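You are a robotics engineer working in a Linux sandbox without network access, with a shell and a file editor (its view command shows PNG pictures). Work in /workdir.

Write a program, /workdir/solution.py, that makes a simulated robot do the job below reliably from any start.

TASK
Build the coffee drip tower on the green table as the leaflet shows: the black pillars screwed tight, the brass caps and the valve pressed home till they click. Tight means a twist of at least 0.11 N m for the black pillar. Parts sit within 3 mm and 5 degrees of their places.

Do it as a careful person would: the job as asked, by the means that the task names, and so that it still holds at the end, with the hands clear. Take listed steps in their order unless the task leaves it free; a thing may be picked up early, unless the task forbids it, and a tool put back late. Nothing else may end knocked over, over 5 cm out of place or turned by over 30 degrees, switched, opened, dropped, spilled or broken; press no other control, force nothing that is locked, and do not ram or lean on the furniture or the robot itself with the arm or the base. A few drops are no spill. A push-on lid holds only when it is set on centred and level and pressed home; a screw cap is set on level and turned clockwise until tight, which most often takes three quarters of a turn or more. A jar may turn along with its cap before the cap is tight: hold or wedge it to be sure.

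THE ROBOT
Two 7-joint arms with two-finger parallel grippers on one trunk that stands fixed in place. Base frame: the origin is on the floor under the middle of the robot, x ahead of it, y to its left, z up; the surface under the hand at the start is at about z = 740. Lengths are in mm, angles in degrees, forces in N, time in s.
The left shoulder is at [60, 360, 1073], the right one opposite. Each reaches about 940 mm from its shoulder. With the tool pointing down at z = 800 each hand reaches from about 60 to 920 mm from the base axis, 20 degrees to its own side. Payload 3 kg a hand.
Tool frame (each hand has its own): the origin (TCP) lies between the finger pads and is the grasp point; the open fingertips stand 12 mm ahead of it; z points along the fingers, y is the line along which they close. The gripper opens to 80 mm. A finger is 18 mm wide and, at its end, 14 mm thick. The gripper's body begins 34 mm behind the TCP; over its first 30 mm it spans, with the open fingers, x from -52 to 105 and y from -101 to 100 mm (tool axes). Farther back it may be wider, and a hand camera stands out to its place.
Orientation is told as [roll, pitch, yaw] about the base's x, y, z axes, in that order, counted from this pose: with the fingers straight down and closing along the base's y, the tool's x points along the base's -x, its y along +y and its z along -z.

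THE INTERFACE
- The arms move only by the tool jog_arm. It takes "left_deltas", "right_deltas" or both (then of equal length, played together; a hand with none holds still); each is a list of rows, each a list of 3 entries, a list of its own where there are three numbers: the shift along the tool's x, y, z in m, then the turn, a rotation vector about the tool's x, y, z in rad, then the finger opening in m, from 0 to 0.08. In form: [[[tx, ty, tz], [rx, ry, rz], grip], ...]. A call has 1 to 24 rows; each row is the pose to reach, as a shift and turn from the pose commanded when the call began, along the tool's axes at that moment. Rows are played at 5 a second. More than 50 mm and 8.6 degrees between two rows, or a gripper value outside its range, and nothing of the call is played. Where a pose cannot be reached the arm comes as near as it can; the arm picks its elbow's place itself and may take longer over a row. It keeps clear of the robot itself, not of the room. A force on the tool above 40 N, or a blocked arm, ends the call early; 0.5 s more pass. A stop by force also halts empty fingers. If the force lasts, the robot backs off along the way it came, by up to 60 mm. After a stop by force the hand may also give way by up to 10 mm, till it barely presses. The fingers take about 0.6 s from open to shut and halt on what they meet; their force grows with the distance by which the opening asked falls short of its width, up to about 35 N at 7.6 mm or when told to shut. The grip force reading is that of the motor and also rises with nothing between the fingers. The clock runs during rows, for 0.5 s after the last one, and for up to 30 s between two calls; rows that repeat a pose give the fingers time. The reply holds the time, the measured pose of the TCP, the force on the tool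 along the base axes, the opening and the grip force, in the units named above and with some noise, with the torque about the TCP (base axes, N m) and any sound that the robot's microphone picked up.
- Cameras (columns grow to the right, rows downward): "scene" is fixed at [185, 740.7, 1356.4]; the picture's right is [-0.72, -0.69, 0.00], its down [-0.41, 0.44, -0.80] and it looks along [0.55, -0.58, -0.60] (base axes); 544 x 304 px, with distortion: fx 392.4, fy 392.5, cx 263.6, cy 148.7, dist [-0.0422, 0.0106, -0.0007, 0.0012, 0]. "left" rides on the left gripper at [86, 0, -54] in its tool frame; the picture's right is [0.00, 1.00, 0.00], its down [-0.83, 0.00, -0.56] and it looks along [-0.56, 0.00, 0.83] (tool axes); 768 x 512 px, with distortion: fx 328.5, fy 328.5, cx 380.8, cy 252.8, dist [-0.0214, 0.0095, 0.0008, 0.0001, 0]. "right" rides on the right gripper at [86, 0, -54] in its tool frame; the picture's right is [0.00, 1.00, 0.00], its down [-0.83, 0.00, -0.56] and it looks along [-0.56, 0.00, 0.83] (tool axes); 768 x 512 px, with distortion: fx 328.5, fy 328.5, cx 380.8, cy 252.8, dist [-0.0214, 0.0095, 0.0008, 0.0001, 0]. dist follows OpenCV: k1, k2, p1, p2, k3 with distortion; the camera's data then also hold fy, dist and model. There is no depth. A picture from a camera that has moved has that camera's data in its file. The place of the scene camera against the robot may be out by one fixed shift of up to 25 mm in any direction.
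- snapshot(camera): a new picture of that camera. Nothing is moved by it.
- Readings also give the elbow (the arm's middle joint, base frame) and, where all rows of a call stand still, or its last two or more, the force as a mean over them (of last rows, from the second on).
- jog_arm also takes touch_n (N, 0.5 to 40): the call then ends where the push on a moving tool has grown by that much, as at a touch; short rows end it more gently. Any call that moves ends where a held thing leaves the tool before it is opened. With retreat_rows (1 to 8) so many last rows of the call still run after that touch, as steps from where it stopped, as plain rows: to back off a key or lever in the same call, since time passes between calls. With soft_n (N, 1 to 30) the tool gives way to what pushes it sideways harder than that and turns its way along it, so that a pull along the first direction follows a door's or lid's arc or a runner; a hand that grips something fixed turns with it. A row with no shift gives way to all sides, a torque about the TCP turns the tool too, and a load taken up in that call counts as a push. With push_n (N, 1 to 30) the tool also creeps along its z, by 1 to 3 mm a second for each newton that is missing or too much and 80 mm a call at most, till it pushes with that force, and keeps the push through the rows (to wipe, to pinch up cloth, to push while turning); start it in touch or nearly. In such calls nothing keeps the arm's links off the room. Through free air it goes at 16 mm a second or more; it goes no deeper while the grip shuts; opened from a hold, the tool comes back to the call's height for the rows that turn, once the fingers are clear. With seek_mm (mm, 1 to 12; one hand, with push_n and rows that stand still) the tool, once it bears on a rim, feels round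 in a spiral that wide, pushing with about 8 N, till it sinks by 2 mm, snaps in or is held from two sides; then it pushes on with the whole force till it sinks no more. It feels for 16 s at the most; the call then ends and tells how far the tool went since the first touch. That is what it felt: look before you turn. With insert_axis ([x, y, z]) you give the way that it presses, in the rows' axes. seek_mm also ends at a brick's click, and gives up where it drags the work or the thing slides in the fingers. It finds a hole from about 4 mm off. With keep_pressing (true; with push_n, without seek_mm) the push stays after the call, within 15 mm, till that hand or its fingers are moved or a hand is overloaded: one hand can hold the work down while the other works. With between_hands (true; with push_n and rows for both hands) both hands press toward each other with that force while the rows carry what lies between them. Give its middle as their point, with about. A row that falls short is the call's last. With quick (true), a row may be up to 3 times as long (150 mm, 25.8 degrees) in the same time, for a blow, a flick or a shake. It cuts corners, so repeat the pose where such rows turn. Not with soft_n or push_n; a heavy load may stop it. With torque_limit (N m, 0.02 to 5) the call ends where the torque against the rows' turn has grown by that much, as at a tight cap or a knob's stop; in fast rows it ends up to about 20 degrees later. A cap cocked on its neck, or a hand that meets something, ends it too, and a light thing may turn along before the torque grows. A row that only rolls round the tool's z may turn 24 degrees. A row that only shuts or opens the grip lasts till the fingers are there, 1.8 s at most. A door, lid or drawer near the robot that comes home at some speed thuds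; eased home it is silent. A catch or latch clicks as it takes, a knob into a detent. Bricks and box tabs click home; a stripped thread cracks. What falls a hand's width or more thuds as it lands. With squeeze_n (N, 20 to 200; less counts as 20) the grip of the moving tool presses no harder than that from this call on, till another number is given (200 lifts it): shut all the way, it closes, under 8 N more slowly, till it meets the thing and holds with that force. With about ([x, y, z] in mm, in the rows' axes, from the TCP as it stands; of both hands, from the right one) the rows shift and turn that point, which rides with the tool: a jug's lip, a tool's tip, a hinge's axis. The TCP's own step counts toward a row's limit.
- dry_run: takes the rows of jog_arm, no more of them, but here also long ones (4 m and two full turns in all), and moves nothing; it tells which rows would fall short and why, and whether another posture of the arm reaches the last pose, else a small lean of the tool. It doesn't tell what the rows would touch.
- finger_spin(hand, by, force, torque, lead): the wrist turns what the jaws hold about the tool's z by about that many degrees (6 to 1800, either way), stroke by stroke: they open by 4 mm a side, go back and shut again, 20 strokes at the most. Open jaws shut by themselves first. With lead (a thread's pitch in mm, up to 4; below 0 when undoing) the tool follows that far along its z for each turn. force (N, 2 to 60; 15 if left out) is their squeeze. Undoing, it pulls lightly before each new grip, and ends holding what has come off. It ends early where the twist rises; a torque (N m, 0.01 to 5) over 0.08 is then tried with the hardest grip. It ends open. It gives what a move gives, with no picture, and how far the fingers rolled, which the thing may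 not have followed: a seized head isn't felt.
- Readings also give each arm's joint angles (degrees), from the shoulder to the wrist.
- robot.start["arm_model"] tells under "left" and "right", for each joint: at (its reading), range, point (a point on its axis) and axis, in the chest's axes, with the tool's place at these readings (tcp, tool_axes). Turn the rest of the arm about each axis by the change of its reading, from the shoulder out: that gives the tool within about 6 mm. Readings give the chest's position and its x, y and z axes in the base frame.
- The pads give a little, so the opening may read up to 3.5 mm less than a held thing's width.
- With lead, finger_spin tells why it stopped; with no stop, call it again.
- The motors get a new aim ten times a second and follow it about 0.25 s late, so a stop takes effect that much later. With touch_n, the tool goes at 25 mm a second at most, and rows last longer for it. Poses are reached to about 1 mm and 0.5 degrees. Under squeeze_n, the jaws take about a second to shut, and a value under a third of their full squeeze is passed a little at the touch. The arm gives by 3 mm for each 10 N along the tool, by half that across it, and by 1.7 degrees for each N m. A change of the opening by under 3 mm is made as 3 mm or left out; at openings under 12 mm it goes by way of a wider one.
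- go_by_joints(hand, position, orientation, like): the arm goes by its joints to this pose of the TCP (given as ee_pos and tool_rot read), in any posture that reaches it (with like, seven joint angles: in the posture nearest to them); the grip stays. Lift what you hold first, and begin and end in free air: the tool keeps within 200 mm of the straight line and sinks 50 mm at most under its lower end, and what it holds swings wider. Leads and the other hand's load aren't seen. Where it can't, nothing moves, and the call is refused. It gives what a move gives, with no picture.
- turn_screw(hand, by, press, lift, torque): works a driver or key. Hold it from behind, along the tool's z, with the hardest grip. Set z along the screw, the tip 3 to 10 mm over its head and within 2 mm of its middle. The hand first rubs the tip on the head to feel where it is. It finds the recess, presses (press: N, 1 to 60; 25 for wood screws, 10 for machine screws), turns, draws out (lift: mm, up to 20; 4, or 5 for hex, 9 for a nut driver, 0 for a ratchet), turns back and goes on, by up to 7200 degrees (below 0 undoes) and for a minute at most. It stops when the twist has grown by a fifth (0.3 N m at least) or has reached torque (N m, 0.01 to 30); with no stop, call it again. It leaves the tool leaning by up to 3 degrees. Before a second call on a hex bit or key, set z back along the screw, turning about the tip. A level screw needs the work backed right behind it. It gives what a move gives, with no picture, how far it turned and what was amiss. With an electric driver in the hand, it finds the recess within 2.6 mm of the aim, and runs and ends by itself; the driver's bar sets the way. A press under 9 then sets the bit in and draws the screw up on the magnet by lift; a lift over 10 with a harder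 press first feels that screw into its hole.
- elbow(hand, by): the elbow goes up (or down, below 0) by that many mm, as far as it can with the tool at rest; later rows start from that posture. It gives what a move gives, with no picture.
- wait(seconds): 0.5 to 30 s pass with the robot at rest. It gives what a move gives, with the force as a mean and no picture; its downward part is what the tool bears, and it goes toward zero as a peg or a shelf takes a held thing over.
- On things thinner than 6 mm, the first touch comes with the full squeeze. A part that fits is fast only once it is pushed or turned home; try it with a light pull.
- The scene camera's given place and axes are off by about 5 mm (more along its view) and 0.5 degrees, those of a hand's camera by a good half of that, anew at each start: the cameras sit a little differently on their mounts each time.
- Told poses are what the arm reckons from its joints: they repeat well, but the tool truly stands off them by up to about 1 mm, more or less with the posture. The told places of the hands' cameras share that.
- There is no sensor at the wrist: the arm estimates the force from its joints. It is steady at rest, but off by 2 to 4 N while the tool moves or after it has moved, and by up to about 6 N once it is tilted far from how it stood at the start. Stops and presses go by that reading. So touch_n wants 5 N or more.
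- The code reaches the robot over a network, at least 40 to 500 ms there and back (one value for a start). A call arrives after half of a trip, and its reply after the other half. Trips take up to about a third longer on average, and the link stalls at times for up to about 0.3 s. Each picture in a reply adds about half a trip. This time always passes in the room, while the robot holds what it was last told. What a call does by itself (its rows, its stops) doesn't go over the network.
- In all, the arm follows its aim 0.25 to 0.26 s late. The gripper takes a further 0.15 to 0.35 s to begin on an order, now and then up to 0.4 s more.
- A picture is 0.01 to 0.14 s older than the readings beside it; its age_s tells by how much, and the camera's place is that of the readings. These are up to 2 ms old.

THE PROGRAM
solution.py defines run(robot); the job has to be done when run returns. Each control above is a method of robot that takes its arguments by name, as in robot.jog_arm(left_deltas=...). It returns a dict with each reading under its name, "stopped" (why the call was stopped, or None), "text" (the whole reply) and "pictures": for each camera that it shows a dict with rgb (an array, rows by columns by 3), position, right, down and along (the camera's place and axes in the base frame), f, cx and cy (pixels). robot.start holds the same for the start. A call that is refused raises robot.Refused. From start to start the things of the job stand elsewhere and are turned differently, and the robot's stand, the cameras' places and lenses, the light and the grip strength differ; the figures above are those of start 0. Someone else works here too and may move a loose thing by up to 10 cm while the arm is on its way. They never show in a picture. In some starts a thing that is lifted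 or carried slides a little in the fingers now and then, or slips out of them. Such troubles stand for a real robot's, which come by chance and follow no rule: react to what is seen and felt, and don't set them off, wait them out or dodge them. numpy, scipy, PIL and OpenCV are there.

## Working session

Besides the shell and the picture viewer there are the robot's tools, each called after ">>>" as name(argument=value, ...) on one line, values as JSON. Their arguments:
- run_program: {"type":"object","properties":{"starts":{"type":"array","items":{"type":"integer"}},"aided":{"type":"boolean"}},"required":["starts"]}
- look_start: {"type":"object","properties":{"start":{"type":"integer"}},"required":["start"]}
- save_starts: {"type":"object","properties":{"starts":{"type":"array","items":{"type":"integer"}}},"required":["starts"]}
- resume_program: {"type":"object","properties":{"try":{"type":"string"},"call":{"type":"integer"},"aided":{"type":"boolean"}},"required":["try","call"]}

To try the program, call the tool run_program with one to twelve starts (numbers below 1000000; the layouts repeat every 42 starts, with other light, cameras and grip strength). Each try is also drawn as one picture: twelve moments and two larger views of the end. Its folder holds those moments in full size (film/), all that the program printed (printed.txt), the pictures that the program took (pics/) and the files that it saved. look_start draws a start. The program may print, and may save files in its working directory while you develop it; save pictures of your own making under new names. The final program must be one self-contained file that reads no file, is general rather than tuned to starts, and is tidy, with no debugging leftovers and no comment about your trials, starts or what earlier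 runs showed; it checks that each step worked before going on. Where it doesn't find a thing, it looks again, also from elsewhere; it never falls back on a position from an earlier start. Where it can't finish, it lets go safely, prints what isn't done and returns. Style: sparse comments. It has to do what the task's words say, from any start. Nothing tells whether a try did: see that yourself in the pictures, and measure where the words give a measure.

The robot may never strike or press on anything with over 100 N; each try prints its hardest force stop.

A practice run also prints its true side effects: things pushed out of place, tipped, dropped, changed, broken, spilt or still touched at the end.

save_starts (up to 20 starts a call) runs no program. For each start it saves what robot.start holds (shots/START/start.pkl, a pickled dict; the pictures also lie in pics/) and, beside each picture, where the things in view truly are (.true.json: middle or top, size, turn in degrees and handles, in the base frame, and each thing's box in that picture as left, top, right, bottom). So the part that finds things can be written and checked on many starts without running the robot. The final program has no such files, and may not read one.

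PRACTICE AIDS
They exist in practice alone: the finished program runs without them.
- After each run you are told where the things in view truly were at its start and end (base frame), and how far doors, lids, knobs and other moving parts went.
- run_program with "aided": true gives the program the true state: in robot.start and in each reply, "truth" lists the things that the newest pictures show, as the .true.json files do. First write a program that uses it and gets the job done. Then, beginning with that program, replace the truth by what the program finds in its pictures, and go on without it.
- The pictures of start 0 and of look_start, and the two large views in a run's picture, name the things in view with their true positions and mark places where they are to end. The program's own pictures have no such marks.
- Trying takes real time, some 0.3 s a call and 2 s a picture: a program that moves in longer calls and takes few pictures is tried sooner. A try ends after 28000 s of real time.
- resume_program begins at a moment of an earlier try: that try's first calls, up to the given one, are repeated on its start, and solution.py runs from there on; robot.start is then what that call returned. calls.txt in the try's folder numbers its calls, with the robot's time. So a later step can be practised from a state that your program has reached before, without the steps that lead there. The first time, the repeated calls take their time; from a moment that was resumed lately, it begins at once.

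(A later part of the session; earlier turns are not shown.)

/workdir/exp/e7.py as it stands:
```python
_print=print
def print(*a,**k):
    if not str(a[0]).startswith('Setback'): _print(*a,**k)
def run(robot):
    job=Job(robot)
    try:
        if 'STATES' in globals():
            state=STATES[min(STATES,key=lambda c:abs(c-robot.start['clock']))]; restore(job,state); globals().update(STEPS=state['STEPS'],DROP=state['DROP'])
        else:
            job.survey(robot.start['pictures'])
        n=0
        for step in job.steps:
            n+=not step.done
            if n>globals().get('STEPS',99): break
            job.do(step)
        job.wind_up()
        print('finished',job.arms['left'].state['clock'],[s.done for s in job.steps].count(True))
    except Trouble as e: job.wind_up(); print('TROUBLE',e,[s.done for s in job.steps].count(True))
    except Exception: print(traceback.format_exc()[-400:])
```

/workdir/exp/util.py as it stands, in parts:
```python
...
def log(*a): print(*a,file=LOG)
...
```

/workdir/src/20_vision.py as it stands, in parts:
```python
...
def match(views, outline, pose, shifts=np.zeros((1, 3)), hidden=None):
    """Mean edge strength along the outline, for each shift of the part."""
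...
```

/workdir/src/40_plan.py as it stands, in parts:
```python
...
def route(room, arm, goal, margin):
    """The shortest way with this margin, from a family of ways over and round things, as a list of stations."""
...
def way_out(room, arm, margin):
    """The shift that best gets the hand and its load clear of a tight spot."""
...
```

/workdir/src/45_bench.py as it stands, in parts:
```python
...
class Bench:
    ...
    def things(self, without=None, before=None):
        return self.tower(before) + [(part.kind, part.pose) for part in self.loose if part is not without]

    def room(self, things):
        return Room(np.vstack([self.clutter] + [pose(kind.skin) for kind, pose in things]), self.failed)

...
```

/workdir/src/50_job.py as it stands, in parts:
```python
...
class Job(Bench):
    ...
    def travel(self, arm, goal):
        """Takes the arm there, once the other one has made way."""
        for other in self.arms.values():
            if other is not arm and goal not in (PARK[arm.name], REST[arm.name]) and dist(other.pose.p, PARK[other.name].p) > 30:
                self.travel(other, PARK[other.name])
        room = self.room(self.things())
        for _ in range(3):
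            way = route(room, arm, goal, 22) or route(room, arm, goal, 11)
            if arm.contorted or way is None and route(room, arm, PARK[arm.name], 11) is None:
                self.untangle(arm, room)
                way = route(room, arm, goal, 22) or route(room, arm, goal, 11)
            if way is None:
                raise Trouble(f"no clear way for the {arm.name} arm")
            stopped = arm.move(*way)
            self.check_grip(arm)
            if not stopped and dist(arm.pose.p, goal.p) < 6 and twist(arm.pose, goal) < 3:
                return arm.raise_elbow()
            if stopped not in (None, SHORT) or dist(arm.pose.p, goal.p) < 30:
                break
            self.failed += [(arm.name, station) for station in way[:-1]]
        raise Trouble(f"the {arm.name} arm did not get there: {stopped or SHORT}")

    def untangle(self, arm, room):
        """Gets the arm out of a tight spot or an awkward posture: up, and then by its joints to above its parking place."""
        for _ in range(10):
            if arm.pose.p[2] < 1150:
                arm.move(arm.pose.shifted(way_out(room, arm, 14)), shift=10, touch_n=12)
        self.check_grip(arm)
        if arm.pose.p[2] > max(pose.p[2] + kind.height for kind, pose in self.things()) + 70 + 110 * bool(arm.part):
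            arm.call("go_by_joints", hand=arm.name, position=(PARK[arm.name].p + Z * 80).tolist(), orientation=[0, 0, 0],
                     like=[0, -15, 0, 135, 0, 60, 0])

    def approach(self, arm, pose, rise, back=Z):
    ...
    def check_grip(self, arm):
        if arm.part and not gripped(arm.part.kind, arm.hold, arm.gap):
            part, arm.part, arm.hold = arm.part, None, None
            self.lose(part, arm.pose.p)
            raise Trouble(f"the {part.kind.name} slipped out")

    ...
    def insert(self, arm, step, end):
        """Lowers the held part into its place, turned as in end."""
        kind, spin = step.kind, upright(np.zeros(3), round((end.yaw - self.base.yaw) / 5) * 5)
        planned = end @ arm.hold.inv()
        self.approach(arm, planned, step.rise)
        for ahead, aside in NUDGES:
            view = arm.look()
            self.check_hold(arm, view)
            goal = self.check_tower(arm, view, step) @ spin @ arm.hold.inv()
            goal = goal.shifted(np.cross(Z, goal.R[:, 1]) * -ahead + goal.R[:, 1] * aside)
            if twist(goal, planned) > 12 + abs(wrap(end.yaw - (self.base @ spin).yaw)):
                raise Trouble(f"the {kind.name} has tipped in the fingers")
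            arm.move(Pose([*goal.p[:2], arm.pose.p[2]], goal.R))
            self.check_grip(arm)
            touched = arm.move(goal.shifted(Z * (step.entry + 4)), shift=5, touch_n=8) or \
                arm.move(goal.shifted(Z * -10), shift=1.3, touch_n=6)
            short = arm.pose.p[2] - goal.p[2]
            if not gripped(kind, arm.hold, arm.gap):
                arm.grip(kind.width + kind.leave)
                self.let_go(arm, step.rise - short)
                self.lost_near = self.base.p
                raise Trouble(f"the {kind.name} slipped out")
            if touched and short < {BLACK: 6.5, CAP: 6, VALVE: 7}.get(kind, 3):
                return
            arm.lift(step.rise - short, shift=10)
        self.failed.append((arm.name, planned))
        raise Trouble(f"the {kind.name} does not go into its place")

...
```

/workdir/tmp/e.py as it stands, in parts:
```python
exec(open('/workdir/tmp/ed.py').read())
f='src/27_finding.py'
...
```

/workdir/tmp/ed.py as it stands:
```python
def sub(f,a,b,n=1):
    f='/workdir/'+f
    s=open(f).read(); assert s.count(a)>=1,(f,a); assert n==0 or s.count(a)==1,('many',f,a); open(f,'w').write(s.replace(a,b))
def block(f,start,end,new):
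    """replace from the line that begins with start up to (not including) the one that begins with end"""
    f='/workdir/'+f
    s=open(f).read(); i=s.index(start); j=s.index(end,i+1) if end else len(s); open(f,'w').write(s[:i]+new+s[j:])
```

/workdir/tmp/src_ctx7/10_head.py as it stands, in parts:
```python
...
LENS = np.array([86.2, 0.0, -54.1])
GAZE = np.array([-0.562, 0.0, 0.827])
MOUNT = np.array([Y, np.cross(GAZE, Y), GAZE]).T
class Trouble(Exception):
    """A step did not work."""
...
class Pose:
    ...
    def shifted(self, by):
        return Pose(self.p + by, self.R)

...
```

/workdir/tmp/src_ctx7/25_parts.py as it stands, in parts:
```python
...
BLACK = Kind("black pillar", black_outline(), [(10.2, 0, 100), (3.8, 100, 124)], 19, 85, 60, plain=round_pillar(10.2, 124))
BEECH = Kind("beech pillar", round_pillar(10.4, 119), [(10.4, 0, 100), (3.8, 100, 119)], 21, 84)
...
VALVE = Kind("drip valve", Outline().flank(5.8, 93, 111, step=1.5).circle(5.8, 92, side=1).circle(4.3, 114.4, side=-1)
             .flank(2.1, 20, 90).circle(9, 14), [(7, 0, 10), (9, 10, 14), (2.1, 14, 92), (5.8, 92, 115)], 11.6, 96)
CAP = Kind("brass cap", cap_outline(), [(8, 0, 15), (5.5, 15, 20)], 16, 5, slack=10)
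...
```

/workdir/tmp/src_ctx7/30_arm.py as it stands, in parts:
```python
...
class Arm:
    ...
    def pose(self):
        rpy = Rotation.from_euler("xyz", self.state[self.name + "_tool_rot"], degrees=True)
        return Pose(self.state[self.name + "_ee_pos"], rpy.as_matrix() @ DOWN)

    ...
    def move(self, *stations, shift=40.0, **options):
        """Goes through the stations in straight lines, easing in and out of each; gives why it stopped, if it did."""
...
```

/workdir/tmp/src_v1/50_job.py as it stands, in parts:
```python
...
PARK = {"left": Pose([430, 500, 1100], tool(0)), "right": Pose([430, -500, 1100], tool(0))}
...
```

```bash
cd /workdir && python3 - <<'E'
exec(open('/workdir/tmp/ed.py').read())
f='src/10_head.py'
sub(f,"GAZE = np.array([-0.562, 0.0, 0.827])","GAZE = np.array([-0.562, 0.0, 0.827]) / math.hypot(0.562, 0.827)")
f='src/50_job.py'
block(f,"        room = self.room(self.things())\n        for _ in range(3):\n            way = route","            stopped = arm.move(*way)",'''        room = self.room(self.things())
        for _ in range(3):
            way = None if arm.contorted else route(room, arm, goal, 22) or route(room, arm, goal, 11)
            if way is None:
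                self.untangle(arm, room)
                way = route(room, arm, goal, 22) or route(room, arm, goal, 11)
            if way is None:
                raise Trouble(f"no clear way for the {arm.name} arm")
''')
block(f,"    def untangle(","        if arm.pose.p[2] > max(pose.p[2]",'''    def untangle(self, arm, room):
        """Gets the arm back to its parking place; out of a tight spot or an awkward posture it goes up, and then by its joints."""
        way = None if arm.contorted else route(room, arm, PARK[arm.name], 11)
        if way and not arm.move(*way):
            return self.check_grip(arm)
        for _ in range(10):
            if arm.pose.p[2] < 1150:
                arm.move(arm.pose.shifted(way_out(room, arm, 14)), shift=10, touch_n=12)
        self.check_grip(arm)
''')
sub(f,"{BLACK: 6.5, CAP: 6, VALVE: 7}.get(kind, 3)","{BLACK: 6.5, BEECH: 7, CAP: 6, VALVE: 7}.get(kind, 3)")
E
cat > tmp/nud.py <<'E'
import glob,re,collections,numpy as np
tries=collections.defaultdict(collections.Counter); shorts=collections.defaultdict(list)
for f in sorted(glob.glob('runs/0[3-5]*/log.txt')):
    kind=None
    for l in open(f):
        if l.startswith('PLAN'): kind=re.match(r'PLAN (.*?) (left|right)',l)[1]; n=0
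        if l.startswith('  tower'): n+=1
        if l.startswith('  inserted'): tries[kind][n]+=1; shorts[kind].append(float(l.split()[-1])); 
        if l.startswith('  inserted') and n>3: print(f,kind,n)
        if 'does not go into' in l: tries[kind]['x']+=1; print(f,kind,'X')
for k in tries: print(k,dict(tries[k]),np.percentile(shorts[k],[0,5,50,95,100]).round(1))
E
python3 tmp/nud.py; cat bias.py | head -30
```

```text
runs/030_start7/log.txt grounds glass 4
runs/030_start7/log.txt drip tank 4
runs/045_start20/log.txt black pillar 4
runs/045_start59/log.txt beech pillar 8
runs/049_start49/log.txt brass cap 4
runs/049_start52/log.txt black pillar 6
runs/053_start106/log.txt beech pillar X
black pillar {1: 138, 2: 6, 3: 12, 4: 1, 6: 1} [2.4 3.4 4.1 4.8 5.9]
carafe {1: 49, 2: 1} [-1.1 -0.4 -0.1  0.3  1.6]
walnut ring {1: 93, 3: 1, 2: 2} [-0.7 -0.4 -0.   0.6  2.8]
grounds glass {1: 46, 4: 1, 3: 1} [-0.2 -0.2  0.2  0.7  0.8]
stem filter {1: 49} [-1.2 -0.5  0.   0.8  2.2]
drip spreader {1: 48} [-0.3  0.4  0.7  1.7  2.3]
beech pillar {1: 123, 3: 4, 2: 14, 8: 1, 'x': 1} [-0.9 -0.5  0.3  1.6  2.7]
brass cap {1: 117, 2: 8, 3: 9, 4: 1} [0.6 1.  1.9 2.5 3.1]
drip tank {1: 41, 4: 1, 3: 1} [-1.1 -0.3  0.1  0.6  1.2]
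drip valve {1: 44} [1.6 1.7 2.5 3.2 3.9]
tank cover {1: 43} [-1.2 -0.9 -0.2  0.6  0.8]
import sys,re,glob,numpy as np,collections
F=lambda s:np.array([float(x) for x in re.findall(r'-?\d+\.?\d*',s)])
R=collections.defaultdict(list)
for d in sorted(sum((glob.glob(f'/workdir/runs/{r}_start*') for r in sys.argv[1:]),[])):
    cur=None
    for l in open(d+'/log.txt'):
        if l.startswith('PLAN'):
            w=l.split(); cur=dict(k=w[2] if w[2]!='pillar' else w[1],hand=w[3],H=[],T=[]) if ' put ' in l else None
            if cur: cur['yaw']=float(re.search(r'put (\S+)/',l)[1])
        elif cur is None: continue
        elif m:=re.match(r'  hold .* gap \S+ (\[.*?\]) tilt \S+ T(\[.*?\])',l): cur['H'].append(F(m[1])-F(m[2]))
        elif m:=re.match(r'  tower (\[.*?\]) (\S+) guides (\[.*?\]) (\S+)',l): cur['T'].append((F(m[1])+F(m[3]),float(m[2])+float(m[4])))
        elif (m:=re.match(r'  seat .* T(\[.*?\])',l)) and cur['H'] and cur['T']:
            t=F(m[1])[:2]; b,yaw=cur['T'][0]
            c=[b] if cur['k'] not in('black','beech','cap') else [b+58*np.array([np.cos(a),np.sin(a)]) for a in np.radians(yaw+np.array([0,120,240]))]
            e=min((p-t for p in c),key=np.linalg.norm); h=cur['H'][0]; a=np.radians(cur['yaw']); M=np.array([[np.cos(a),np.sin(a)],[-np.sin(a),np.cos(a)]])
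            if np.abs(h[:2]).max()<5: R[cur['k']].append([*(M@h[:2]),h[2],*(M@e),*(M@(e-h[:2])),len(cur['T'])])
            cur=None
np.set_printoptions(precision=2,suppress=True,linewidth=150)
print('hold err(ahead,left,z) seat err(ahead,left) landing err(ahead,left) tries')
for k,v in R.items(): v=np.array(v); print(k,len(v),v.mean(0),v.std(0)[:7])
for k in ('beech','tank','glass'): print(k,[tuple(np.round(r[5:],1).tolist()) for r in R[k] if r[7]>1])
```

```bash
cd /workdir && sed -i 's/{BLACK: 6.5, BEECH: 7, CAP: 6, VALVE: 7}.get(kind, 3)/{BLACK: 6.5, BEECH: 7, CAP: 6, VALVE: 7, CARAFE: 3}.get(kind, 4)/' src/50_job.py && grep -n "CARAFE: 3}" src/50_job.py && ./mk.sh exp/util.py exp/hooks.py exp/e7.py
```

```text
270:            if touched and short < {BLACK: 6.5, BEECH: 7, CAP: 6, VALVE: 7, CARAFE: 3}.get(kind, 4):
```

>>> run_program(starts=[106,110,111,112,113,114,115,116,117,118,119,120], aided=true)

```text
start 106: the program ran to its end; ended at 1357 s after 445 calls; force stops 0; side effects: none; picture: runs/054_start106/film.png
truly, at the start (base frame, mm): beech pillar middle [653.0, -116.0, 811.0], turned -84.0 degrees; beech pillar middle [658.0, -170.0, 811.0], turned -84.0 degrees; beech pillar middle [664.0, -225.0, 811.0], turned -84.0 degrees; walnut ring middle [545.0, 186.0, 745.0], turned -98.0 degrees; walnut ring middle [703.0, 194.0, 745.0], turned -111.0 degrees; amber carafe middle [387.0, 236.0, 774.0], turned 15.0 degrees; grounds glass middle [489.0, 330.0, 774.0], turned 90.0 degrees; blue drip tank middle [717.0, 328.0, 779.0], turned -133.0 degrees; stem filter middle [815.0, -288.0, 766.0], turned 23.0 degrees; drip spreader middle [781.0, -84.0, 748.0], turned -121.0 degrees; tank cover middle [712.0, 29.0, 748.0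], turned -107.0 degrees; black pillar middle [583.0, -123.0, 814.0], turned -84.0 degrees; brass cap middle [433.0, 75.0, 748.0], turned 75.0 degrees; black pillar middle [589.0, -178.0, 814.0], turned -84.0 degrees; brass cap middle [439.0, -184.0, 748.0], turned -168.0 degrees; black pillar middle [595.0, -232.0, 814.0], turned -84.0 degrees
truly, at the end (base frame, mm): beech pillar middle [636.0, 1.0, 932.0], turned -124.0 degrees; beech pillar middle [559.0, 66.0, 932.0], turned -154.0 degrees; beech pillar middle [542.0, -33.0, 932.0], turned -48.0 degrees; walnut ring middle [593.0, 9.0, 978.0], turned -100.0 degrees; walnut ring middle [593.0, 9.0, 868.0], turned -100.0 degrees; amber carafe middle [580.0, 12.0, 797.0], turned 5.0 degrees; grounds glass middle [581.0, 12.0, 889.0], turned 79.0 degrees; blue drip tank middle [579.0, 12.0, 1004.0], turned -173.0 degrees; stem filter middle [581.0, 12.0, 885.0], turned 57.0 degrees; drip spreader middle [581.0, 12.0, 924.0], turned -160.0 degrees; tank cover middle [579.0, 12.0, 1044.0], turned -72.0 degrees; black pillar middle [636.0, 1.0, 825.0], turned -68.0 degrees; brass cap middle [542.0, -33.0, 993.0], turned -79.0 degrees; black pillar middle [541.0, -34.0, 825.0], turned -55.0 degrees; brass cap middle [636.0, 1.0, 993.0], turned 49.0 degrees; black pillar middle [559.0, 65.0, 825.0], turned -143.0 degrees
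finished 1356.6 19

start 110: the program ran to its end; ended at 1347 s after 453 calls; force stops 0; side effects: none; picture: runs/054_start110/film.png
truly, at the start (base frame, mm): beech pillar middle [713.0, 20.0, 811.0], turned -88.0 degrees; beech pillar middle [715.0, -35.0, 811.0], turned -88.0 degrees; beech pillar middle [717.0, -90.0, 811.0], turned -88.0 degrees; walnut ring middle [542.0, 325.0, 745.0], turned 174.0 degrees; walnut ring middle [744.0, 369.0, 745.0], turned -88.0 degrees; amber carafe middle [453.0, 463.0, 774.0], turned 119.0 degrees; grounds glass middle [571.0, 506.0, 774.0], turned 112.0 degrees; blue drip tank middle [795.0, 501.0, 779.0], turned -60.0 degrees; stem filter middle [803.0, -43.0, 766.0], turned -14.0 degrees; drip spreader middle [895.0, 105.0, 748.0], turned 80.0 degrees; tank cover middle [790.0, 165.0, 748.0], turned -57.0 degrees; black pillar middle [643.0, 17.0, 814.0], turned -88.0 degrees; brass cap middle [840.0, 29.0, 748.0], turned 157.0 degrees; black pillar middle [645.0, -38.0, 814.0], turned -88.0 degrees; brass cap middle [523.0, -98.0, 748.0], turned -33.0 degrees; black pillar middle [647.0, -93.0, 814.0], turned -88.0 degrees
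truly, at the end (base frame, mm): beech pillar middle [680.0, 148.0, 932.0], turned -59.0 degrees; beech pillar middle [610.0, 221.0, 932.0], turned -52.0 degrees; beech pillar middle [583.0, 124.0, 932.0], turned -43.0 degrees; walnut ring middle [613.0, 154.0, 978.0], turned 134.0 degrees; walnut ring middle [639.0, 160.0, 868.0], turned -106.0 degrees; amber carafe middle [625.0, 164.0, 797.0], turned 147.0 degrees; grounds glass middle [625.0, 164.0, 889.0], turned 81.0 degrees; blue drip tank middle [623.0, 164.0, 1004.0], turned -76.0 degrees; drip spreader middle [625.0, 164.0, 924.0], turned -147.0 degrees; tank cover middle [623.0, 164.0, 1044.0], turned -102.0 degrees; black pillar middle [680.0, 148.0, 825.0], turned -59.0 degrees; brass cap middle [680.0, 148.0, 993.0], turned -64.0 degrees; black pillar middle [582.0, 124.0, 825.0], turned -46.0 degrees; brass cap middle [583.0, 124.0, 993.0], turned -48.0 degrees; black pillar middle [611.0, 221.0, 825.0], turned 17.0 degrees; brass cap middle [610.0, 221.0, 993.0], turned 73.0 degrees
finished 1346.9 19

start 111: the program ran to its end; ended at 1470 s after 513 calls; force stops 0; side effects: none; picture: runs/054_start111/film.png
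truly, at the start (base frame, mm): beech pillar middle [739.0, -134.0, 811.0], turned -87.0 degrees; beech pillar middle [742.0, -189.0, 811.0], turned -87.0 degrees; beech pillar middle [744.0, -244.0, 811.0], turned -87.0 degrees; walnut ring middle [598.0, 240.0, 745.0], turned -110.0 degrees; walnut ring middle [784.0, 252.0, 745.0], turned -86.0 degrees; amber carafe middle [596.0, 404.0, 774.0], turned -78.0 degrees; grounds glass middle [685.0, 418.0, 774.0], turned 91.0 degrees; blue drip tank middle [790.0, 387.0, 779.0], turned 30.0 degrees; stem filter middle [825.0, -73.0, 766.0], turned 124.0 degrees; drip spreader middle [820.0, 54.0, 748.0], turned 24.0 degrees; tank cover middle [506.0, 30.0, 748.0], turned 16.0 degrees; black pillar middle [669.0, -138.0, 814.0], turned -87.0 degrees; brass cap middle [703.0, -312.0, 760.0], turned -168.0 degrees; black pillar middle [672.0, -193.0, 814.0], turned -87.0 degrees; brass cap middle [524.0, -237.0, 748.0], turned -146.0 degrees; black pillar middle [674.0, -248.0, 814.0], turned -87.0 degrees
truly, at the end (base frame, mm): beech pillar middle [660.0, 118.0, 932.0], turned -84.0 degrees; beech pillar middle [735.0, 50.0, 932.0], turned 21.0 degrees; beech pillar middle [640.0, 20.0, 932.0], turned -128.0 degrees; walnut ring middle [693.0, 60.0, 978.0], turned -102.0 degrees; walnut ring middle [693.0, 60.0, 868.0], turned -102.0 degrees; amber carafe middle [678.0, 62.0, 797.0], turned 165.0 degrees; grounds glass middle [678.0, 63.0, 889.0], turned 93.0 degrees; blue drip tank middle [678.0, 63.0, 1004.0], turned 17.0 degrees; stem filter middle [677.0, 63.0, 885.0], turned 21.0 degrees; drip spreader middle [677.0, 63.0, 924.0], turned 41.0 degrees; tank cover middle [678.0, 64.0, 1044.0], turned 25.0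 degrees; black pillar middle [639.0, 19.0, 825.0], turned -57.0 degrees; brass cap middle [735.0, 50.0, 993.0], turned 67.0 degrees; black pillar middle [735.0, 50.0, 825.0], turned -70.0 degrees; brass cap middle [660.0, 118.0, 993.0], turned 17.0 degrees; black pillar middle [661.0, 118.0, 825.0], turned -145.0 degrees
finished 1470.2 19

start 112: the program ran to its end; ended at 1588 s after 548 calls; force stops 0; side effects: none; picture: runs/054_start112/film.png
truly, at the start (base frame, mm): beech pillar middle [640.0, -171.0, 811.0], turned -88.0 degrees; beech pillar middle [642.0, -226.0, 811.0], turned -88.0 degrees; beech pillar middle [644.0, -281.0, 811.0], turned -88.0 degrees; walnut ring middle [538.0, 128.0, 745.0], turned -94.0 degrees; walnut ring middle [705.0, 130.0, 745.0], turned -96.0 degrees; grounds glass middle [345.0, 82.0, 774.0], turned -108.0 degrees; blue drip tank middle [659.0, 269.0, 779.0], turned 178.0 degrees; stem filter middle [859.0, -263.0, 766.0], turned -122.0 degrees; drip spreader middle [398.0, -202.0, 748.0], turned 156.0 degrees; tank cover middle [744.0, -24.0, 748.0], turned 79.0 degrees; black pillar middle [570.0, -174.0, 814.0], turned -88.0 degrees; brass cap middle [530.0, -279.0, 760.0], turned -67.0 degrees; black pillar middle [572.0, -229.0, 814.0], turned -88.0 degrees; brass cap middle [640.0, -340.0, 760.0], turned 104.0 degrees; black pillar middle [574.0, -284.0, 814.0], turned -88.0 degrees; brass cap middle [830.0, -209.0, 748.0], turned 62.0 degrees
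truly, at the end (base frame, mm): beech pillar middle [552.0, 13.0, 932.0], turned -45.0 degrees; beech pillar middle [545.0, -87.0, 932.0], turned -46.0 degrees; walnut ring middle [591.0, -40.0, 978.0], turned -94.0 degrees; walnut ring middle [569.0, -51.0, 868.0], turned 146.0 degrees; amber carafe middle [577.0, -38.0, 797.0], turned -23.0 degrees; grounds glass middle [578.0, -40.0, 889.0], turned -113.0 degrees; blue drip tank middle [576.0, -38.0, 1004.0], turned 160.0 degrees; stem filter middle [578.0, -40.0, 885.0], turned -169.0 degrees; drip spreader middle [578.0, -40.0, 924.0], turned -179.0 degrees; tank cover middle [577.0, -39.0, 1044.0], turned 86.0 degrees; brass cap middle [552.0, 13.0, 993.0], turned 16.0 degrees; black pillar middle [544.0, -87.0, 825.0], turned -13.0 degrees; brass cap middle [634.0, -43.0, 993.0], turned -35.0 degrees; black pillar middle [552.0, 13.0, 825.0], turned -134.0 degrees; brass cap middle [545.0, -87.0, 995.0], turned -72.0 degrees; drip valve middle [576.0, -38.0, 1014.0], turned -60.0 degrees
finished 1588.1 19

start 113: the program ran to its end; ended at 1213 s after 437 calls; force stops 0; side effects: none; picture: runs/054_start113/film.png
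truly, at the start (base frame, mm): beech pillar middle [670.0, -30.0, 811.0], turned -95.0 degrees; beech pillar middle [666.0, -84.0, 811.0], turned -95.0 degrees; beech pillar middle [662.0, -139.0, 811.0], turned -95.0 degrees; walnut ring middle [433.0, 295.0, 745.0], turned -71.0 degrees; walnut ring middle [662.0, 311.0, 745.0], turned -154.0 degrees; amber carafe middle [463.0, 427.0, 774.0], turned -167.0 degrees; grounds glass middle [566.0, 479.0, 774.0], turned -78.0 degrees; blue drip tank middle [752.0, 444.0, 779.0], turned 97.0 degrees; stem filter middle [806.0, 81.0, 766.0], turned 99.0 degrees; drip spreader middle [743.0, 168.0, 748.0], turned 160.0 degrees; tank cover middle [790.0, -32.0, 748.0], turned -130.0 degrees; black pillar middle [600.0, -24.0, 814.0], turned -95.0 degrees; brass cap middle [757.0, -118.0, 748.0], turned 125.0 degrees; black pillar middle [596.0, -79.0, 814.0], turned -95.0 degrees; brass cap middle [422.0, 82.0, 748.0], turned -123.0 degrees; black pillar middle [592.0, -134.0, 814.0], turned -95.0 degrees
truly, at the end (base frame, mm): beech pillar middle [632.0, 104.0, 932.0], turned -121.0 degrees; beech pillar middle [556.0, 170.0, 932.0], turned -58.0 degrees; beech pillar middle [538.0, 70.0, 932.0], turned -45.0 degrees; walnut ring middle [590.0, 112.0, 868.0], turned -101.0 degrees; walnut ring middle [566.0, 103.0, 978.0], turned 139.0 degrees; amber carafe middle [575.0, 114.0, 797.0], turned -134.0 degrees; grounds glass middle [575.0, 114.0, 889.0], turned -105.0 degrees; blue drip tank middle [576.0, 115.0, 1004.0], turned 87.0 degrees; stem filter middle [575.0, 115.0, 885.0], turned 20.0 degrees; drip spreader middle [574.0, 114.0, 924.0], turned 151.0 degrees; tank cover middle [576.0, 115.0, 1044.0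], turned -125.0 degrees; black pillar middle [632.0, 104.0, 825.0], turned -67.0 degrees; brass cap middle [556.0, 170.0, 993.0], turned 77.0 degrees; black pillar middle [537.0, 71.0, 825.0], turned -55.0 degrees; brass cap middle [632.0, 103.0, 993.0], turned 49.0 degrees; black pillar middle [557.0, 170.0, 825.0], turned 6.0 degrees
finished 1212.7 19

start 114: the program ran to its end; ended at 1750 s after 638 calls; force stops 0; side effects: none; picture: runs/054_start114/film.png
truly, at the start (base frame, mm): beech pillar middle [750.0, -90.0, 811.0], turned -90.0 degrees; beech pillar middle [750.0, -145.0, 811.0], turned -90.0 degrees; beech pillar middle [750.0, -200.0, 811.0], turned -90.0 degrees; walnut ring middle [595.0, 258.0, 745.0], turned -99.0 degrees; walnut ring middle [760.0, 267.0, 745.0], turned -84.0 degrees; amber carafe middle [582.0, 385.0, 774.0], turned -98.0 degrees; grounds glass middle [478.0, 133.0, 774.0], turned 152.0 degrees; blue drip tank middle [696.0, 390.0, 779.0], turned -153.0 degrees; stem filter middle [896.0, -42.0, 766.0], turned 127.0 degrees; drip spreader middle [825.0, -166.0, 748.0], turned 7.0 degrees; tank cover middle [847.0, 74.0, 748.0], turned 38.0 degrees; black pillar middle [680.0, -90.0, 814.0], turned -90.0 degrees; brass cap middle [562.0, -133.0, 748.0], turned 120.0 degrees; black pillar middle [680.0, -145.0, 814.0], turned -90.0 degrees; brass cap middle [895.0, -131.0, 748.0], turned -100.0 degrees; black pillar middle [680.0, -200.0, 814.0], turned -90.0 degrees
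truly, at the end (base frame, mm): beech pillar middle [635.0, 27.0, 932.0], turned -138.0 degrees; beech pillar middle [671.0, 121.0, 932.0], turned -54.0 degrees; beech pillar middle [734.0, 43.0, 932.0], turned -21.0 degrees; walnut ring middle [694.0, 59.0, 978.0], turned -111.0 degrees; walnut ring middle [694.0, 59.0, 868.0], turned -111.0 degrees; amber carafe middle [682.0, 66.0, 797.0], turned 142.0 degrees; grounds glass middle [681.0, 63.0, 889.0], turned 148.0 degrees; blue drip tank middle [680.0, 65.0, 1004.0], turned 131.0 degrees; stem filter middle [682.0, 63.0, 885.0], turned -161.0 degrees; drip spreader middle [682.0, 63.0, 924.0], turned 44.0 degrees; tank cover middle [680.0, 66.0, 1044.0], turned -132.0 degrees; black pillar middle [735.0, 43.0, 825.0], turned -80.0 degrees; brass cap middle [671.0, 121.0, 993.0], turned 68.0 degrees; black pillar middle [635.0, 28.0, 825.0], turned -64.0 degrees; brass cap middle [635.0, 27.0, 993.0], turned -65.0 degrees; black pillar middle [672.0, 121.0, 825.0], turned -155.0 degrees
finished 1749.9 19

start 115: the program ran to its end; ended at 1307 s after 470 calls; force stops 0; side effects: none; picture: runs/054_start115/film.png
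truly, at the start (base frame, mm): beech pillar middle [704.0, -223.0, 811.0], turned -85.0 degrees; beech pillar middle [709.0, -278.0, 811.0], turned -85.0 degrees; beech pillar middle [713.0, -332.0, 811.0], turned -85.0 degrees; walnut ring middle [554.0, 138.0, 745.0], turned 172.0 degrees; walnut ring middle [786.0, 139.0, 745.0], turned 86.0 degrees; amber carafe middle [390.0, 161.0, 774.0], turned -145.0 degrees; grounds glass middle [559.0, 279.0, 774.0], turned -95.0 degrees; blue drip tank middle [756.0, 276.0, 779.0], turned 70.0 degrees; stem filter middle [381.0, -114.0, 766.0], turned -99.0 degrees; drip spreader middle [875.0, -84.0, 748.0], turned -85.0 degrees; tank cover middle [763.0, -132.0, 748.0], turned 106.0 degrees; black pillar middle [634.0, -229.0, 814.0], turned -85.0 degrees; brass cap middle [531.0, 76.0, 748.0], turned -120.0 degrees; black pillar middle [639.0, -283.0, 814.0], turned -85.0 degrees; brass cap middle [562.0, -379.0, 760.0], turned -9.0 degrees; black pillar middle [643.0, -338.0, 814.0], turned -85.0 degrees
truly, at the end (base frame, mm): beech pillar middle [682.0, -56.0, 932.0], turned -132.0 degrees; beech pillar middle [613.0, 16.0, 932.0], turned -146.0 degrees; beech pillar middle [585.0, -81.0, 932.0], turned -56.0 degrees; walnut ring middle [617.0, -51.0, 868.0], turned 134.0 degrees; walnut ring middle [616.0, -50.0, 978.0], turned 134.0 degrees; amber carafe middle [627.0, -40.0, 797.0], turned -161.0 degrees; grounds glass middle [628.0, -40.0, 889.0], turned -95.0 degrees; blue drip tank middle [628.0, -40.0, 1004.0], turned 53.0 degrees; stem filter middle [629.0, -40.0, 885.0], turned -70.0 degrees; drip spreader middle [629.0, -39.0, 924.0], turned 94.0 degrees; tank cover middle [628.0, -39.0, 1044.0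], turned -164.0 degrees; black pillar middle [682.0, -56.0, 825.0], turned -17.0 degrees; brass cap middle [613.0, 16.0, 993.0], turned 113.0 degrees; black pillar middle [585.0, -81.0, 825.0], turned -60.0 degrees; brass cap middle [683.0, -56.0, 993.0], turned -74.0 degrees; black pillar middle [613.0, 16.0, 825.0], turned -148.0 degrees
finished 1306.7 19

start 116: the program ran to its end; ended at 1287 s after 458 calls; force stops 0; side effects: none; picture: runs/054_start116/film.png
truly, at the start (base frame, mm): beech pillar middle [666.0, 16.0, 811.0], turned -82.0 degrees; beech pillar middle [674.0, -39.0, 811.0], turned -82.0 degrees; beech pillar middle [681.0, -93.0, 811.0], turned -82.0 degrees; walnut ring middle [476.0, 327.0, 745.0], turned 175.0 degrees; walnut ring middle [632.0, 343.0, 745.0], turned -85.0 degrees; amber carafe middle [341.0, 429.0, 774.0], turned 88.0 degrees; grounds glass middle [510.0, 530.0, 774.0], turned -20.0 degrees; blue drip tank middle [703.0, 476.0, 779.0], turned 180.0 degrees; stem filter middle [787.0, 36.0, 766.0], turned 12.0 degrees; drip spreader middle [861.0, 109.0, 748.0], turned 158.0 degrees; tank cover middle [728.0, 192.0, 748.0], turned -117.0 degrees; black pillar middle [597.0, 6.0, 814.0], turned -82.0 degrees; brass cap middle [426.0, 306.0, 748.0], turned -48.0 degrees; black pillar middle [605.0, -48.0, 814.0], turned -82.0 degrees; brass cap middle [624.0, -215.0, 748.0], turned 114.0 degrees; black pillar middle [612.0, -103.0, 814.0], turned -82.0 degrees
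truly, at the end (base frame, mm): beech pillar middle [560.0, 221.0, 932.0], turned -51.0 degrees; beech pillar middle [633.0, 152.0, 932.0], turned -35.0 degrees; beech pillar middle [536.0, 123.0, 932.0], turned -34.0 degrees; walnut ring middle [566.0, 154.0, 868.0], turned 136.0 degrees; walnut ring middle [566.0, 155.0, 978.0], turned 136.0 degrees; amber carafe middle [576.0, 165.0, 797.0], turned 15.0 degrees; grounds glass middle [576.0, 165.0, 889.0], turned -49.0 degrees; blue drip tank middle [576.0, 165.0, 1004.0], turned 166.0 degrees; stem filter middle [576.0, 165.0, 885.0], turned 28.0 degrees; drip spreader middle [577.0, 164.0, 924.0], turned -111.0 degrees; tank cover middle [576.0, 165.0, 1044.0], turned -146.0 degrees; black pillar middle [560.0, 221.0, 825.0], turned -57.0 degrees; brass cap middle [560.0, 221.0, 993.0], turned 79.0 degrees; black pillar middle [536.0, 124.0, 825.0], turned -43.0 degrees; brass cap middle [536.0, 123.0, 993.0], turned 1.0 degrees; black pillar middle [633.0, 152.0, 825.0], turned 4.0 degrees
finished 1287.5 19

start 117: the program ran to its end; ended at 1495 s after 473 calls; force stops 0; side effects: none; picture: runs/054_start117/film.png
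truly, at the start (base frame, mm): beech pillar middle [638.0, -141.0, 811.0], turned -89.0 degrees; beech pillar middle [639.0, -196.0, 811.0], turned -89.0 degrees; beech pillar middle [640.0, -251.0, 811.0], turned -89.0 degrees; walnut ring middle [555.0, 176.0, 745.0], turned -80.0 degrees; walnut ring middle [714.0, 215.0, 745.0], turned -93.0 degrees; amber carafe middle [429.0, 131.0, 774.0], turned -106.0 degrees; grounds glass middle [538.0, 345.0, 774.0], turned 35.0 degrees; blue drip tank middle [423.0, 303.0, 779.0], turned 176.0 degrees; stem filter middle [309.0, -114.0, 766.0], turned 59.0 degrees; drip spreader middle [783.0, -41.0, 748.0], turned 172.0 degrees; tank cover middle [731.0, 44.0, 748.0], turned -79.0 degrees; black pillar middle [568.0, -143.0, 814.0], turned -89.0 degrees; brass cap middle [469.0, -152.0, 748.0], turned -96.0 degrees; black pillar middle [569.0, -198.0, 814.0], turned -89.0 degrees; brass cap middle [528.0, -175.0, 760.0], turned -61.0 degrees; black pillar middle [570.0, -253.0, 814.0], turned -89.0 degrees
truly, at the end (base frame, mm): beech pillar middle [639.0, 8.0, 932.0], turned -131.0 degrees; beech pillar middle [562.0, 73.0, 932.0], turned -143.0 degrees; beech pillar middle [545.0, -27.0, 932.0], turned -54.0 degrees; walnut ring middle [596.0, 15.0, 978.0], turned -100.0 degrees; walnut ring middle [578.0, 32.0, 868.0], turned 19.0 degrees; amber carafe middle [581.0, 17.0, 797.0], turned -101.0 degrees; grounds glass middle [582.0, 19.0, 889.0], turned 24.0 degrees; blue drip tank middle [582.0, 17.0, 1004.0], turned 166.0 degrees; stem filter middle [581.0, 19.0, 885.0], turned 79.0 degrees; drip spreader middle [582.0, 19.0, 924.0], turned 146.0 degrees; tank cover middle [582.0, 16.0, 1044.0], turned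 -59.0 degrees; black pillar middle [639.0, 8.0, 825.0], turned -68.0 degrees; brass cap middle [545.0, -27.0, 993.0], turned 60.0 degrees; black pillar middle [562.0, 73.0, 825.0], turned -56.0 degrees; brass cap middle [639.0, 9.0, 993.0], turned -71.0 degrees; black pillar middle [545.0, -26.0, 825.0], turned -56.0 degrees
finished 1494.9 19

start 118: the program ran to its end; ended at 1282 s after 443 calls; force stops 0; side effects: none; picture: runs/054_start118/film.png
truly, at the start (base frame, mm): beech pillar middle [731.0, -201.0, 811.0], turned -101.0 degrees; beech pillar middle [720.0, -255.0, 811.0], turned -101.0 degrees; beech pillar middle [709.0, -309.0, 811.0], turned -101.0 degrees; walnut ring middle [412.0, 210.0, 745.0], turned 30.0 degrees; walnut ring middle [709.0, 193.0, 745.0], turned 4.0 degrees; amber carafe middle [436.0, 379.0, 774.0], turned -165.0 degrees; grounds glass middle [577.0, 243.0, 774.0], turned 164.0 degrees; blue drip tank middle [704.0, 341.0, 779.0], turned -49.0 degrees; stem filter middle [750.0, -51.0, 766.0], turned 177.0 degrees; drip spreader middle [869.0, -94.0, 748.0], turned 60.0 degrees; tank cover middle [711.0, 39.0, 748.0], turned -126.0 degrees; black pillar middle [662.0, -187.0, 814.0], turned -101.0 degrees; brass cap middle [794.0, -197.0, 748.0], turned -12.0 degrees; black pillar middle [651.0, -241.0, 814.0], turned -101.0 degrees; brass cap middle [547.0, 117.0, 748.0], turned -134.0 degrees; black pillar middle [640.0, -295.0, 814.0], turned -101.0 degrees
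truly, at the end (base frame, mm): beech pillar middle [632.0, -3.0, 932.0], turned -114.0 degrees; beech pillar middle [558.0, 65.0, 932.0], turned -158.0 degrees; beech pillar middle [537.0, -34.0, 932.0], turned -53.0 degrees; walnut ring middle [571.0, 24.0, 868.0], turned 18.0 degrees; walnut ring middle [590.0, 6.0, 978.0], turned -102.0 degrees; amber carafe middle [577.0, 10.0, 797.0], turned -102.0 degrees; grounds glass middle [575.0, 10.0, 889.0], turned 167.0 degrees; blue drip tank middle [575.0, 9.0, 1004.0], turned -62.0 degrees; stem filter middle [574.0, 9.0, 885.0], turned -165.0 degrees; drip spreader middle [574.0, 10.0, 924.0], turned 138.0 degrees; tank cover middle [575.0, 9.0, 1044.0], turned -117.0 degrees; black pillar middle [558.0, 65.0, 825.0], turned 153.0 degrees; brass cap middle [558.0, 65.0, 993.0], turned 48.0 degrees; black pillar middle [537.0, -33.0, 825.0], turned -59.0 degrees; brass cap middle [632.0, -3.0, 993.0], turned -70.0 degrees; black pillar middle [633.0, -3.0, 825.0], turned -133.0 degrees
finished 1282.1 19

start 119: the program ran to its end; ended at 1299 s after 454 calls; force stops 0; side effects: none; picture: runs/054_start119/film.png
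truly, at the start (base frame, mm): beech pillar middle [686.0, -122.0, 811.0], turned -87.0 degrees; beech pillar middle [688.0, -177.0, 811.0], turned -87.0 degrees; beech pillar middle [691.0, -232.0, 811.0], turned -87.0 degrees; walnut ring middle [543.0, 197.0, 745.0], turned -165.0 degrees; walnut ring middle [735.0, 199.0, 745.0], turned -67.0 degrees; amber carafe middle [493.0, 361.0, 774.0], turned 60.0 degrees; grounds glass middle [613.0, 335.0, 774.0], turned -62.0 degrees; blue drip tank middle [791.0, 358.0, 779.0], turned -91.0 degrees; stem filter middle [796.0, -193.0, 766.0], turned 71.0 degrees; drip spreader middle [873.0, -135.0, 748.0], turned -118.0 degrees; tank cover middle [772.0, 29.0, 748.0], turned 23.0 degrees; black pillar middle [616.0, -125.0, 814.0], turned -87.0 degrees; brass cap middle [537.0, -375.0, 748.0], turned 72.0 degrees; black pillar middle [618.0, -180.0, 814.0], turned -87.0 degrees; brass cap middle [756.0, -89.0, 748.0], turned 95.0 degrees; black pillar middle [621.0, -235.0, 814.0], turned -87.0 degrees
truly, at the end (base frame, mm): beech pillar middle [683.0, -7.0, 932.0], turned -122.0 degrees; beech pillar middle [618.0, 70.0, 932.0], turned -63.0 degrees; beech pillar middle [584.0, -24.0, 932.0], turned -48.0 degrees; walnut ring middle [642.0, 8.0, 868.0], turned -110.0 degrees; walnut ring middle [642.0, 7.0, 978.0], turned -111.0 degrees; amber carafe middle [629.0, 12.0, 797.0], turned 85.0 degrees; grounds glass middle [627.0, 12.0, 889.0], turned -67.0 degrees; blue drip tank middle [628.0, 12.0, 1004.0], turned -112.0 degrees; stem filter middle [627.0, 12.0, 885.0], turned 66.0 degrees; drip spreader middle [627.0, 12.0, 924.0], turned -108.0 degrees; tank cover middle [628.0, 13.0, 1044.0], turned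 2.0 degrees; black pillar middle [683.0, -7.0, 825.0], turned -78.0 degrees; brass cap middle [683.0, -7.0, 993.0], turned 70.0 degrees; black pillar middle [584.0, -24.0, 825.0], turned -65.0 degrees; brass cap middle [618.0, 70.0, 993.0], turned 36.0 degrees; black pillar middle [619.0, 70.0, 825.0], turned -153.0 degrees
finished 1299.2 19

start 120: the program ran to its end; ended at 1344 s after 451 calls; force stops 0; side effects: none; picture: runs/054_start120/film.png
truly, at the start (base frame, mm): beech pillar middle [647.0, -139.0, 811.0], turned -92.0 degrees; beech pillar middle [645.0, -194.0, 811.0], turned -92.0 degrees; beech pillar middle [643.0, -249.0, 811.0], turned -92.0 degrees; walnut ring middle [553.0, 199.0, 745.0], turned -87.0 degrees; walnut ring middle [729.0, 319.0, 745.0], turned 90.0 degrees; amber carafe middle [542.0, 322.0, 774.0], turned -77.0 degrees; grounds glass middle [378.0, 49.0, 774.0], turned -162.0 degrees; blue drip tank middle [350.0, 182.0, 779.0], turned -92.0 degrees; stem filter middle [766.0, -113.0, 766.0], turned -86.0 degrees; drip spreader middle [693.0, 194.0, 748.0], turned -13.0 degrees; tank cover middle [738.0, -7.0, 748.0], turned -22.0 degrees; black pillar middle [577.0, -136.0, 814.0], turned -92.0 degrees; brass cap middle [690.0, -310.0, 748.0], turned -158.0 degrees; black pillar middle [575.0, -191.0, 814.0], turned -92.0 degrees; brass cap middle [594.0, -303.0, 760.0], turned -30.0 degrees; black pillar middle [573.0, -246.0, 814.0], turned -92.0 degrees
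truly, at the end (base frame, mm): beech pillar middle [635.0, -5.0, 932.0], turned -122.0 degrees; beech pillar middle [564.0, 66.0, 932.0], turned -152.0 degrees; beech pillar middle [539.0, -31.0, 932.0], turned -48.0 degrees; walnut ring middle [593.0, 6.0, 868.0], turned -104.0 degrees; walnut ring middle [575.0, 24.0, 978.0], turned 16.0 degrees; amber carafe middle [579.0, 10.0, 797.0], turned -62.0 degrees; grounds glass middle [578.0, 9.0, 889.0], turned -177.0 degrees; blue drip tank middle [579.0, 9.0, 1004.0], turned -112.0 degrees; stem filter middle [577.0, 8.0, 885.0], turned -117.0 degrees; drip spreader middle [578.0, 9.0, 924.0], turned -8.0 degrees; tank cover middle [579.0, 9.0, 1044.0], turned -22.0 degrees; black pillar middle [635.0, -5.0, 825.0], turned -72.0 degrees; brass cap middle [539.0, -31.0, 993.0], turned 91.0 degrees; black pillar middle [538.0, -31.0, 825.0], turned -58.0 degrees; brass cap middle [635.0, -5.0, 993.0], turned -58.0 degrees; black pillar middle [564.0, 66.0, 825.0], turned -146.0 degrees
finished 1344.0 19
```

```bash
cd /workdir; awk '/PLAN brass cap.* put /{f=1} f' runs/054_start112/log.txt | cut -c1-220 | head -64
```

```text
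PLAN brass cap right cost 12.0 pick [ 400.  -400.3  748. ] 90/-34 put 131/67 0.6s
  likeness 0.82 [ 399.6 -399.7  748. ] T[400.0, -399.0, 748.0] tilt 100 d064
  likeness 0.66 [ 399.9 -398.5  750.1] T[400.0, -399.0, 748.0] tilt 100 d065
  took: moved [-0.3  0.7  0. ] gap 14.8 hold [0.2 0.  0.3] [0. 0. 0.]
  hold [-0.1  0.4  0.1] [-0.1 -0.5  0.2] score 0.82 gap 14.8 [ 634.6  -43.3 1017. ] tilt 0.7 T[634.0, -42.0, 1017.0] tilt 1 d066
  tower [576.8 -38.2] -4.2 guides [-0.4 -1.3] -0.0 score 0.50 0.57 d067
    [jog_arm right 1204s] touch z 1000.1 F [-1.5  2.3  4.5] gap 14.4
  inserted: short 1.7
    [jog_arm right 1208s] heard: snap | touch z 996.0 F [-2.   1.4  3.7] gap 14.4
  seat 0.86 [ 0.7 -2.2] base [576.8 -38.2] -4.2 T[634.0, -43.0, 994.0] tilt 0 d068
== checkpoint 19 clock 1212.2 wall 1518
PLAN brass cap right cost 16.2 pick [ 430.  -280.3  748. ] 60/-10 stage [405.   60.4 749.9] 60/-10 11.7s
  likeness 0.86 [ 429.2 -280.3  748. ] T[429.0, -280.0, 748.0] tilt 100 d069
  likeness 0.56 [ 430.8 -277.8  750.1] T[429.0, -280.0, 748.0] tilt 100 d070
  took: moved [-1.   0.2  0. ] gap 14.8 hold [ 0.1 -0.  -0.7] [0. 0. 0.]
    [jog_arm right 1244s] stopped in row 8 (right hand): the held thing left the tool; the commanded pose is now the measured one z 805.1 F [ 0.  -3.5  0.3] gap 0.0
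  travel failed the brass cap slipped out [313.1 -78.1 805.1] [400.4  52.4 803.9] [-0.4  0.2 -0.1] [23.3, 11.6, 22.6, 152.7, -16.0, 26.9, 1.0] model [486.  40.   2.   7.] [ 199.2 -189.5 1314.3] [173.8, -276.1, 1366.9]
!! TROUBLE the brass cap slipped out
SEEK [313.1 -78.1 805.1]
  refresh 3 base [0. 0.] 0.0 forgot []
  stock 3 True [('brass cap', [339.0, -125.0, 748.0], 101, 0.81, 'T[339.0, -126.0, 748.0] tilt 100')]
PLAN brass cap left cost 11.1 pick [ 339.2 -125.4  748. ] -110/-34 put -139/67 0.5s
  likeness 0.79 [ 338.4 -125.   748. ] T[339.0, -126.0, 748.0] tilt 100 d071
  likeness 0.68 [ 338.4 -126.   750.1] T[339.0, -126.0, 748.0] tilt 100 d072
  took: moved [-0.8  0.4  0. ] gap 14.4 hold [ 0.2  0.  -0.6] [0. 0. 0.]
  hold [-0.  -0.1  0. ] [ 0.  -0.7  0. ] score 0.81 gap 14.4 [ 551.    14.7 1017.6] tilt 0.7 T[551.0, 14.0, 1018.0] tilt 1 d073
  tower [576.8 -38.2] -4.2 guides [ 0.4 -0.3] 0.0 score 0.58 0.78 d074
    [jog_arm left 1294s] touch z 999.5 F [-0.5 -0.5  4.7] gap 14.4
  inserted: short 1.5
    [jog_arm left 1297s] heard: snap | touch z 995.9 F [-1.1 -0.9  2.9] gap 14.4
  seat 0.77 [1.6 0.9] base [576.8 -38.2] -4.2 T[552.0, 13.0, 994.0] tilt 0 d075
== checkpoint 20 clock 1300.8 wall 1624
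PLAN brass cap right cost 15.9 pick [ 830.3 -209.   748. ] 64/-0 stage [400.   41.8 749.9] 90/-0 4.1s
  likeness 0.71 [ 830.3 -209.2  748. ] T[830.0, -209.0, 748.0] tilt 101 d076
  likeness 0.58 [ 829.1 -210.9  750.1] T[830.0, -209.0, 748.0] tilt 101 d077
  took: moved [-0.3 -0.   0. ] gap 14.8 hold [-1. -0. -1.] [0. 0. 0.]
    [jog_arm right 1344s] touch z 752.4 F [ 0.6 -1.1  1.2] gap 14.8
== checkpoint 21 clock 1348.0 wall 1670
PLAN brass cap right cost 11.1 pick [400.   51.8 748. ] 90/-34 put 131/67 0.2s
  likeness 0.83 [401.1  51.7 748. ] T[401.0, 52.0, 748.0] tilt 100 d078
  likeness 0.67 [401.4  52.8 750.1] T[401.0, 52.0, 748.0] tilt 100 d079
    [jog_arm right 1358s] stopped in row 4 (right hand): the held thing left the tool; the commanded pose is now the measured one z 775.6 F [-0.1 -3.6 -1.4] gap 0.0
!! TROUBLE the brass cap slipped out
SEEK [401.2  57.8 815.2]
  refresh 3 base [ 0.4 -0.7] -0.1 forgot []
  stock 3 True [('brass cap', [397.0, 51.0, 748.0], 101, 0.83, 'T[396.0, 52.0, 748.0] tilt 100')]
PLAN brass cap right cost 11.1 pick [397.1  51.4 748. ] 86/-34 put 131/67 0.2s
  likeness 0.83 [396.5  51.1 748. ] T[396.0, 52.0, 748.0] tilt 100 d080
  likeness 0.68 [396.7  52.  750.1] T[396.0, 52.0, 748.0] tilt 100 d081
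  took: moved [-0.5 -0.3  0. ] gap 14.4 hold [ 0.1  0.  -0.4] [0. 0. 0.]
  hold [ 0.3  0.5 -0.8] [-0.1 -1.5  0. ] score 0.84 gap 14.4 [ 545.3  -87.9 1018. ] tilt 1.4 T[544.0, -86.0, 1018.0] tilt 0 d082
  tower [577.2 -38.9] -4.2 guides [ 0.6 -1.1] 0.0 score 0.67 0.62 d083
    [jog_arm right 1411s] touch z 999.7 F [-1.5  1.5  3.1] gap 14.4
  inserted: short 1.6
    [jog_arm right 1414s] touch z 997.3 F [-1.4  1.2  6.8] gap 14.4
    [jog_arm right 1416s] heard: snap z 997.3 F [-1.7  1.4  2.1] gap 24.5
  seat 0.71 [ 5.6 -5.2] base [577.2 -38.9] -4.2 T[545.0, -87.0, 995.0] tilt 0 d084
== checkpoint 22 clock 1418.5 wall 1755
PLAN drip tank left cost 1.5 pick [659.2 269.  779. ] -15/-0 put -34/-0 1.8s
  elbow left crook 247 off 106 -> 57 [-0.2  0.  -0.3]
  likeness 0.48 [658.4 268.8 779. ] T[659.0, 269.0, 779.0] tilt 0 d085
  took: moved [-0.8 -0.2  0. ] gap 54.4 hold [0.2 0.  0.1] [0. 0. 0.]
  hold [-0.3 -0.1  0. ] [ 0.4 -0.2  0. ] score 0.66 gap 54.4 [ 577.1  -38.7 1058.5] tilt 0.5 T[578.0, -39.0, 1059.0] tilt 1 d086
  tower [576.2 -38.6] -4.2 guides [-0.4 -0.2] 0.0 score 0.67 0.71 d087
```

```bash
cd /workdir && for d in runs/054_*; do echo "$d: $(grep -h 'TROUBLE\|SHOVE\|UNTANGLE' $d/log.txt | cut -c1-60 | sed 's/!! TROUBLE //' | tr '\n' ';')"; done
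```

```text
runs/054_start106: the brass cap is not where it was;
runs/054_start110: 
runs/054_start111: the brass cap slipped out;UNTANGLE right [ 430.5 -499.6 1098.9] [-163.3, 33.8, 147.1, ;
runs/054_start112: the tank cover slipped out;the beech pillar slipped out;the brass cap slipped out;the brass cap slipped out;
runs/054_start113: the drip spreader slipped out;the stem filter slipped out;
runs/054_start114: the carafe is not where it was;the brass cap does not go into its place;the drip tank is not seen in its place;the tower is not where it was;the tower is not where it was;
runs/054_start115: 
runs/054_start116: UNTANGLE left [597.9 188.6 931.9] [-25.5, 24.8, 47.4, 114.5,;no clear way for the left arm;
runs/054_start117: the brass cap slipped out;the fingers did not get to the brass cap;the fingers did not get to the brass cap;the fingers did not get to the brass cap;SHOVE brass cap [ 469.1 -152.7  748. ] right [ 491.7 -165.8 ;
runs/054_start118: the walnut ring is not where it was;the brass cap has moved;
runs/054_start119: the grounds glass is not where it was;
runs/054_start120: 
```

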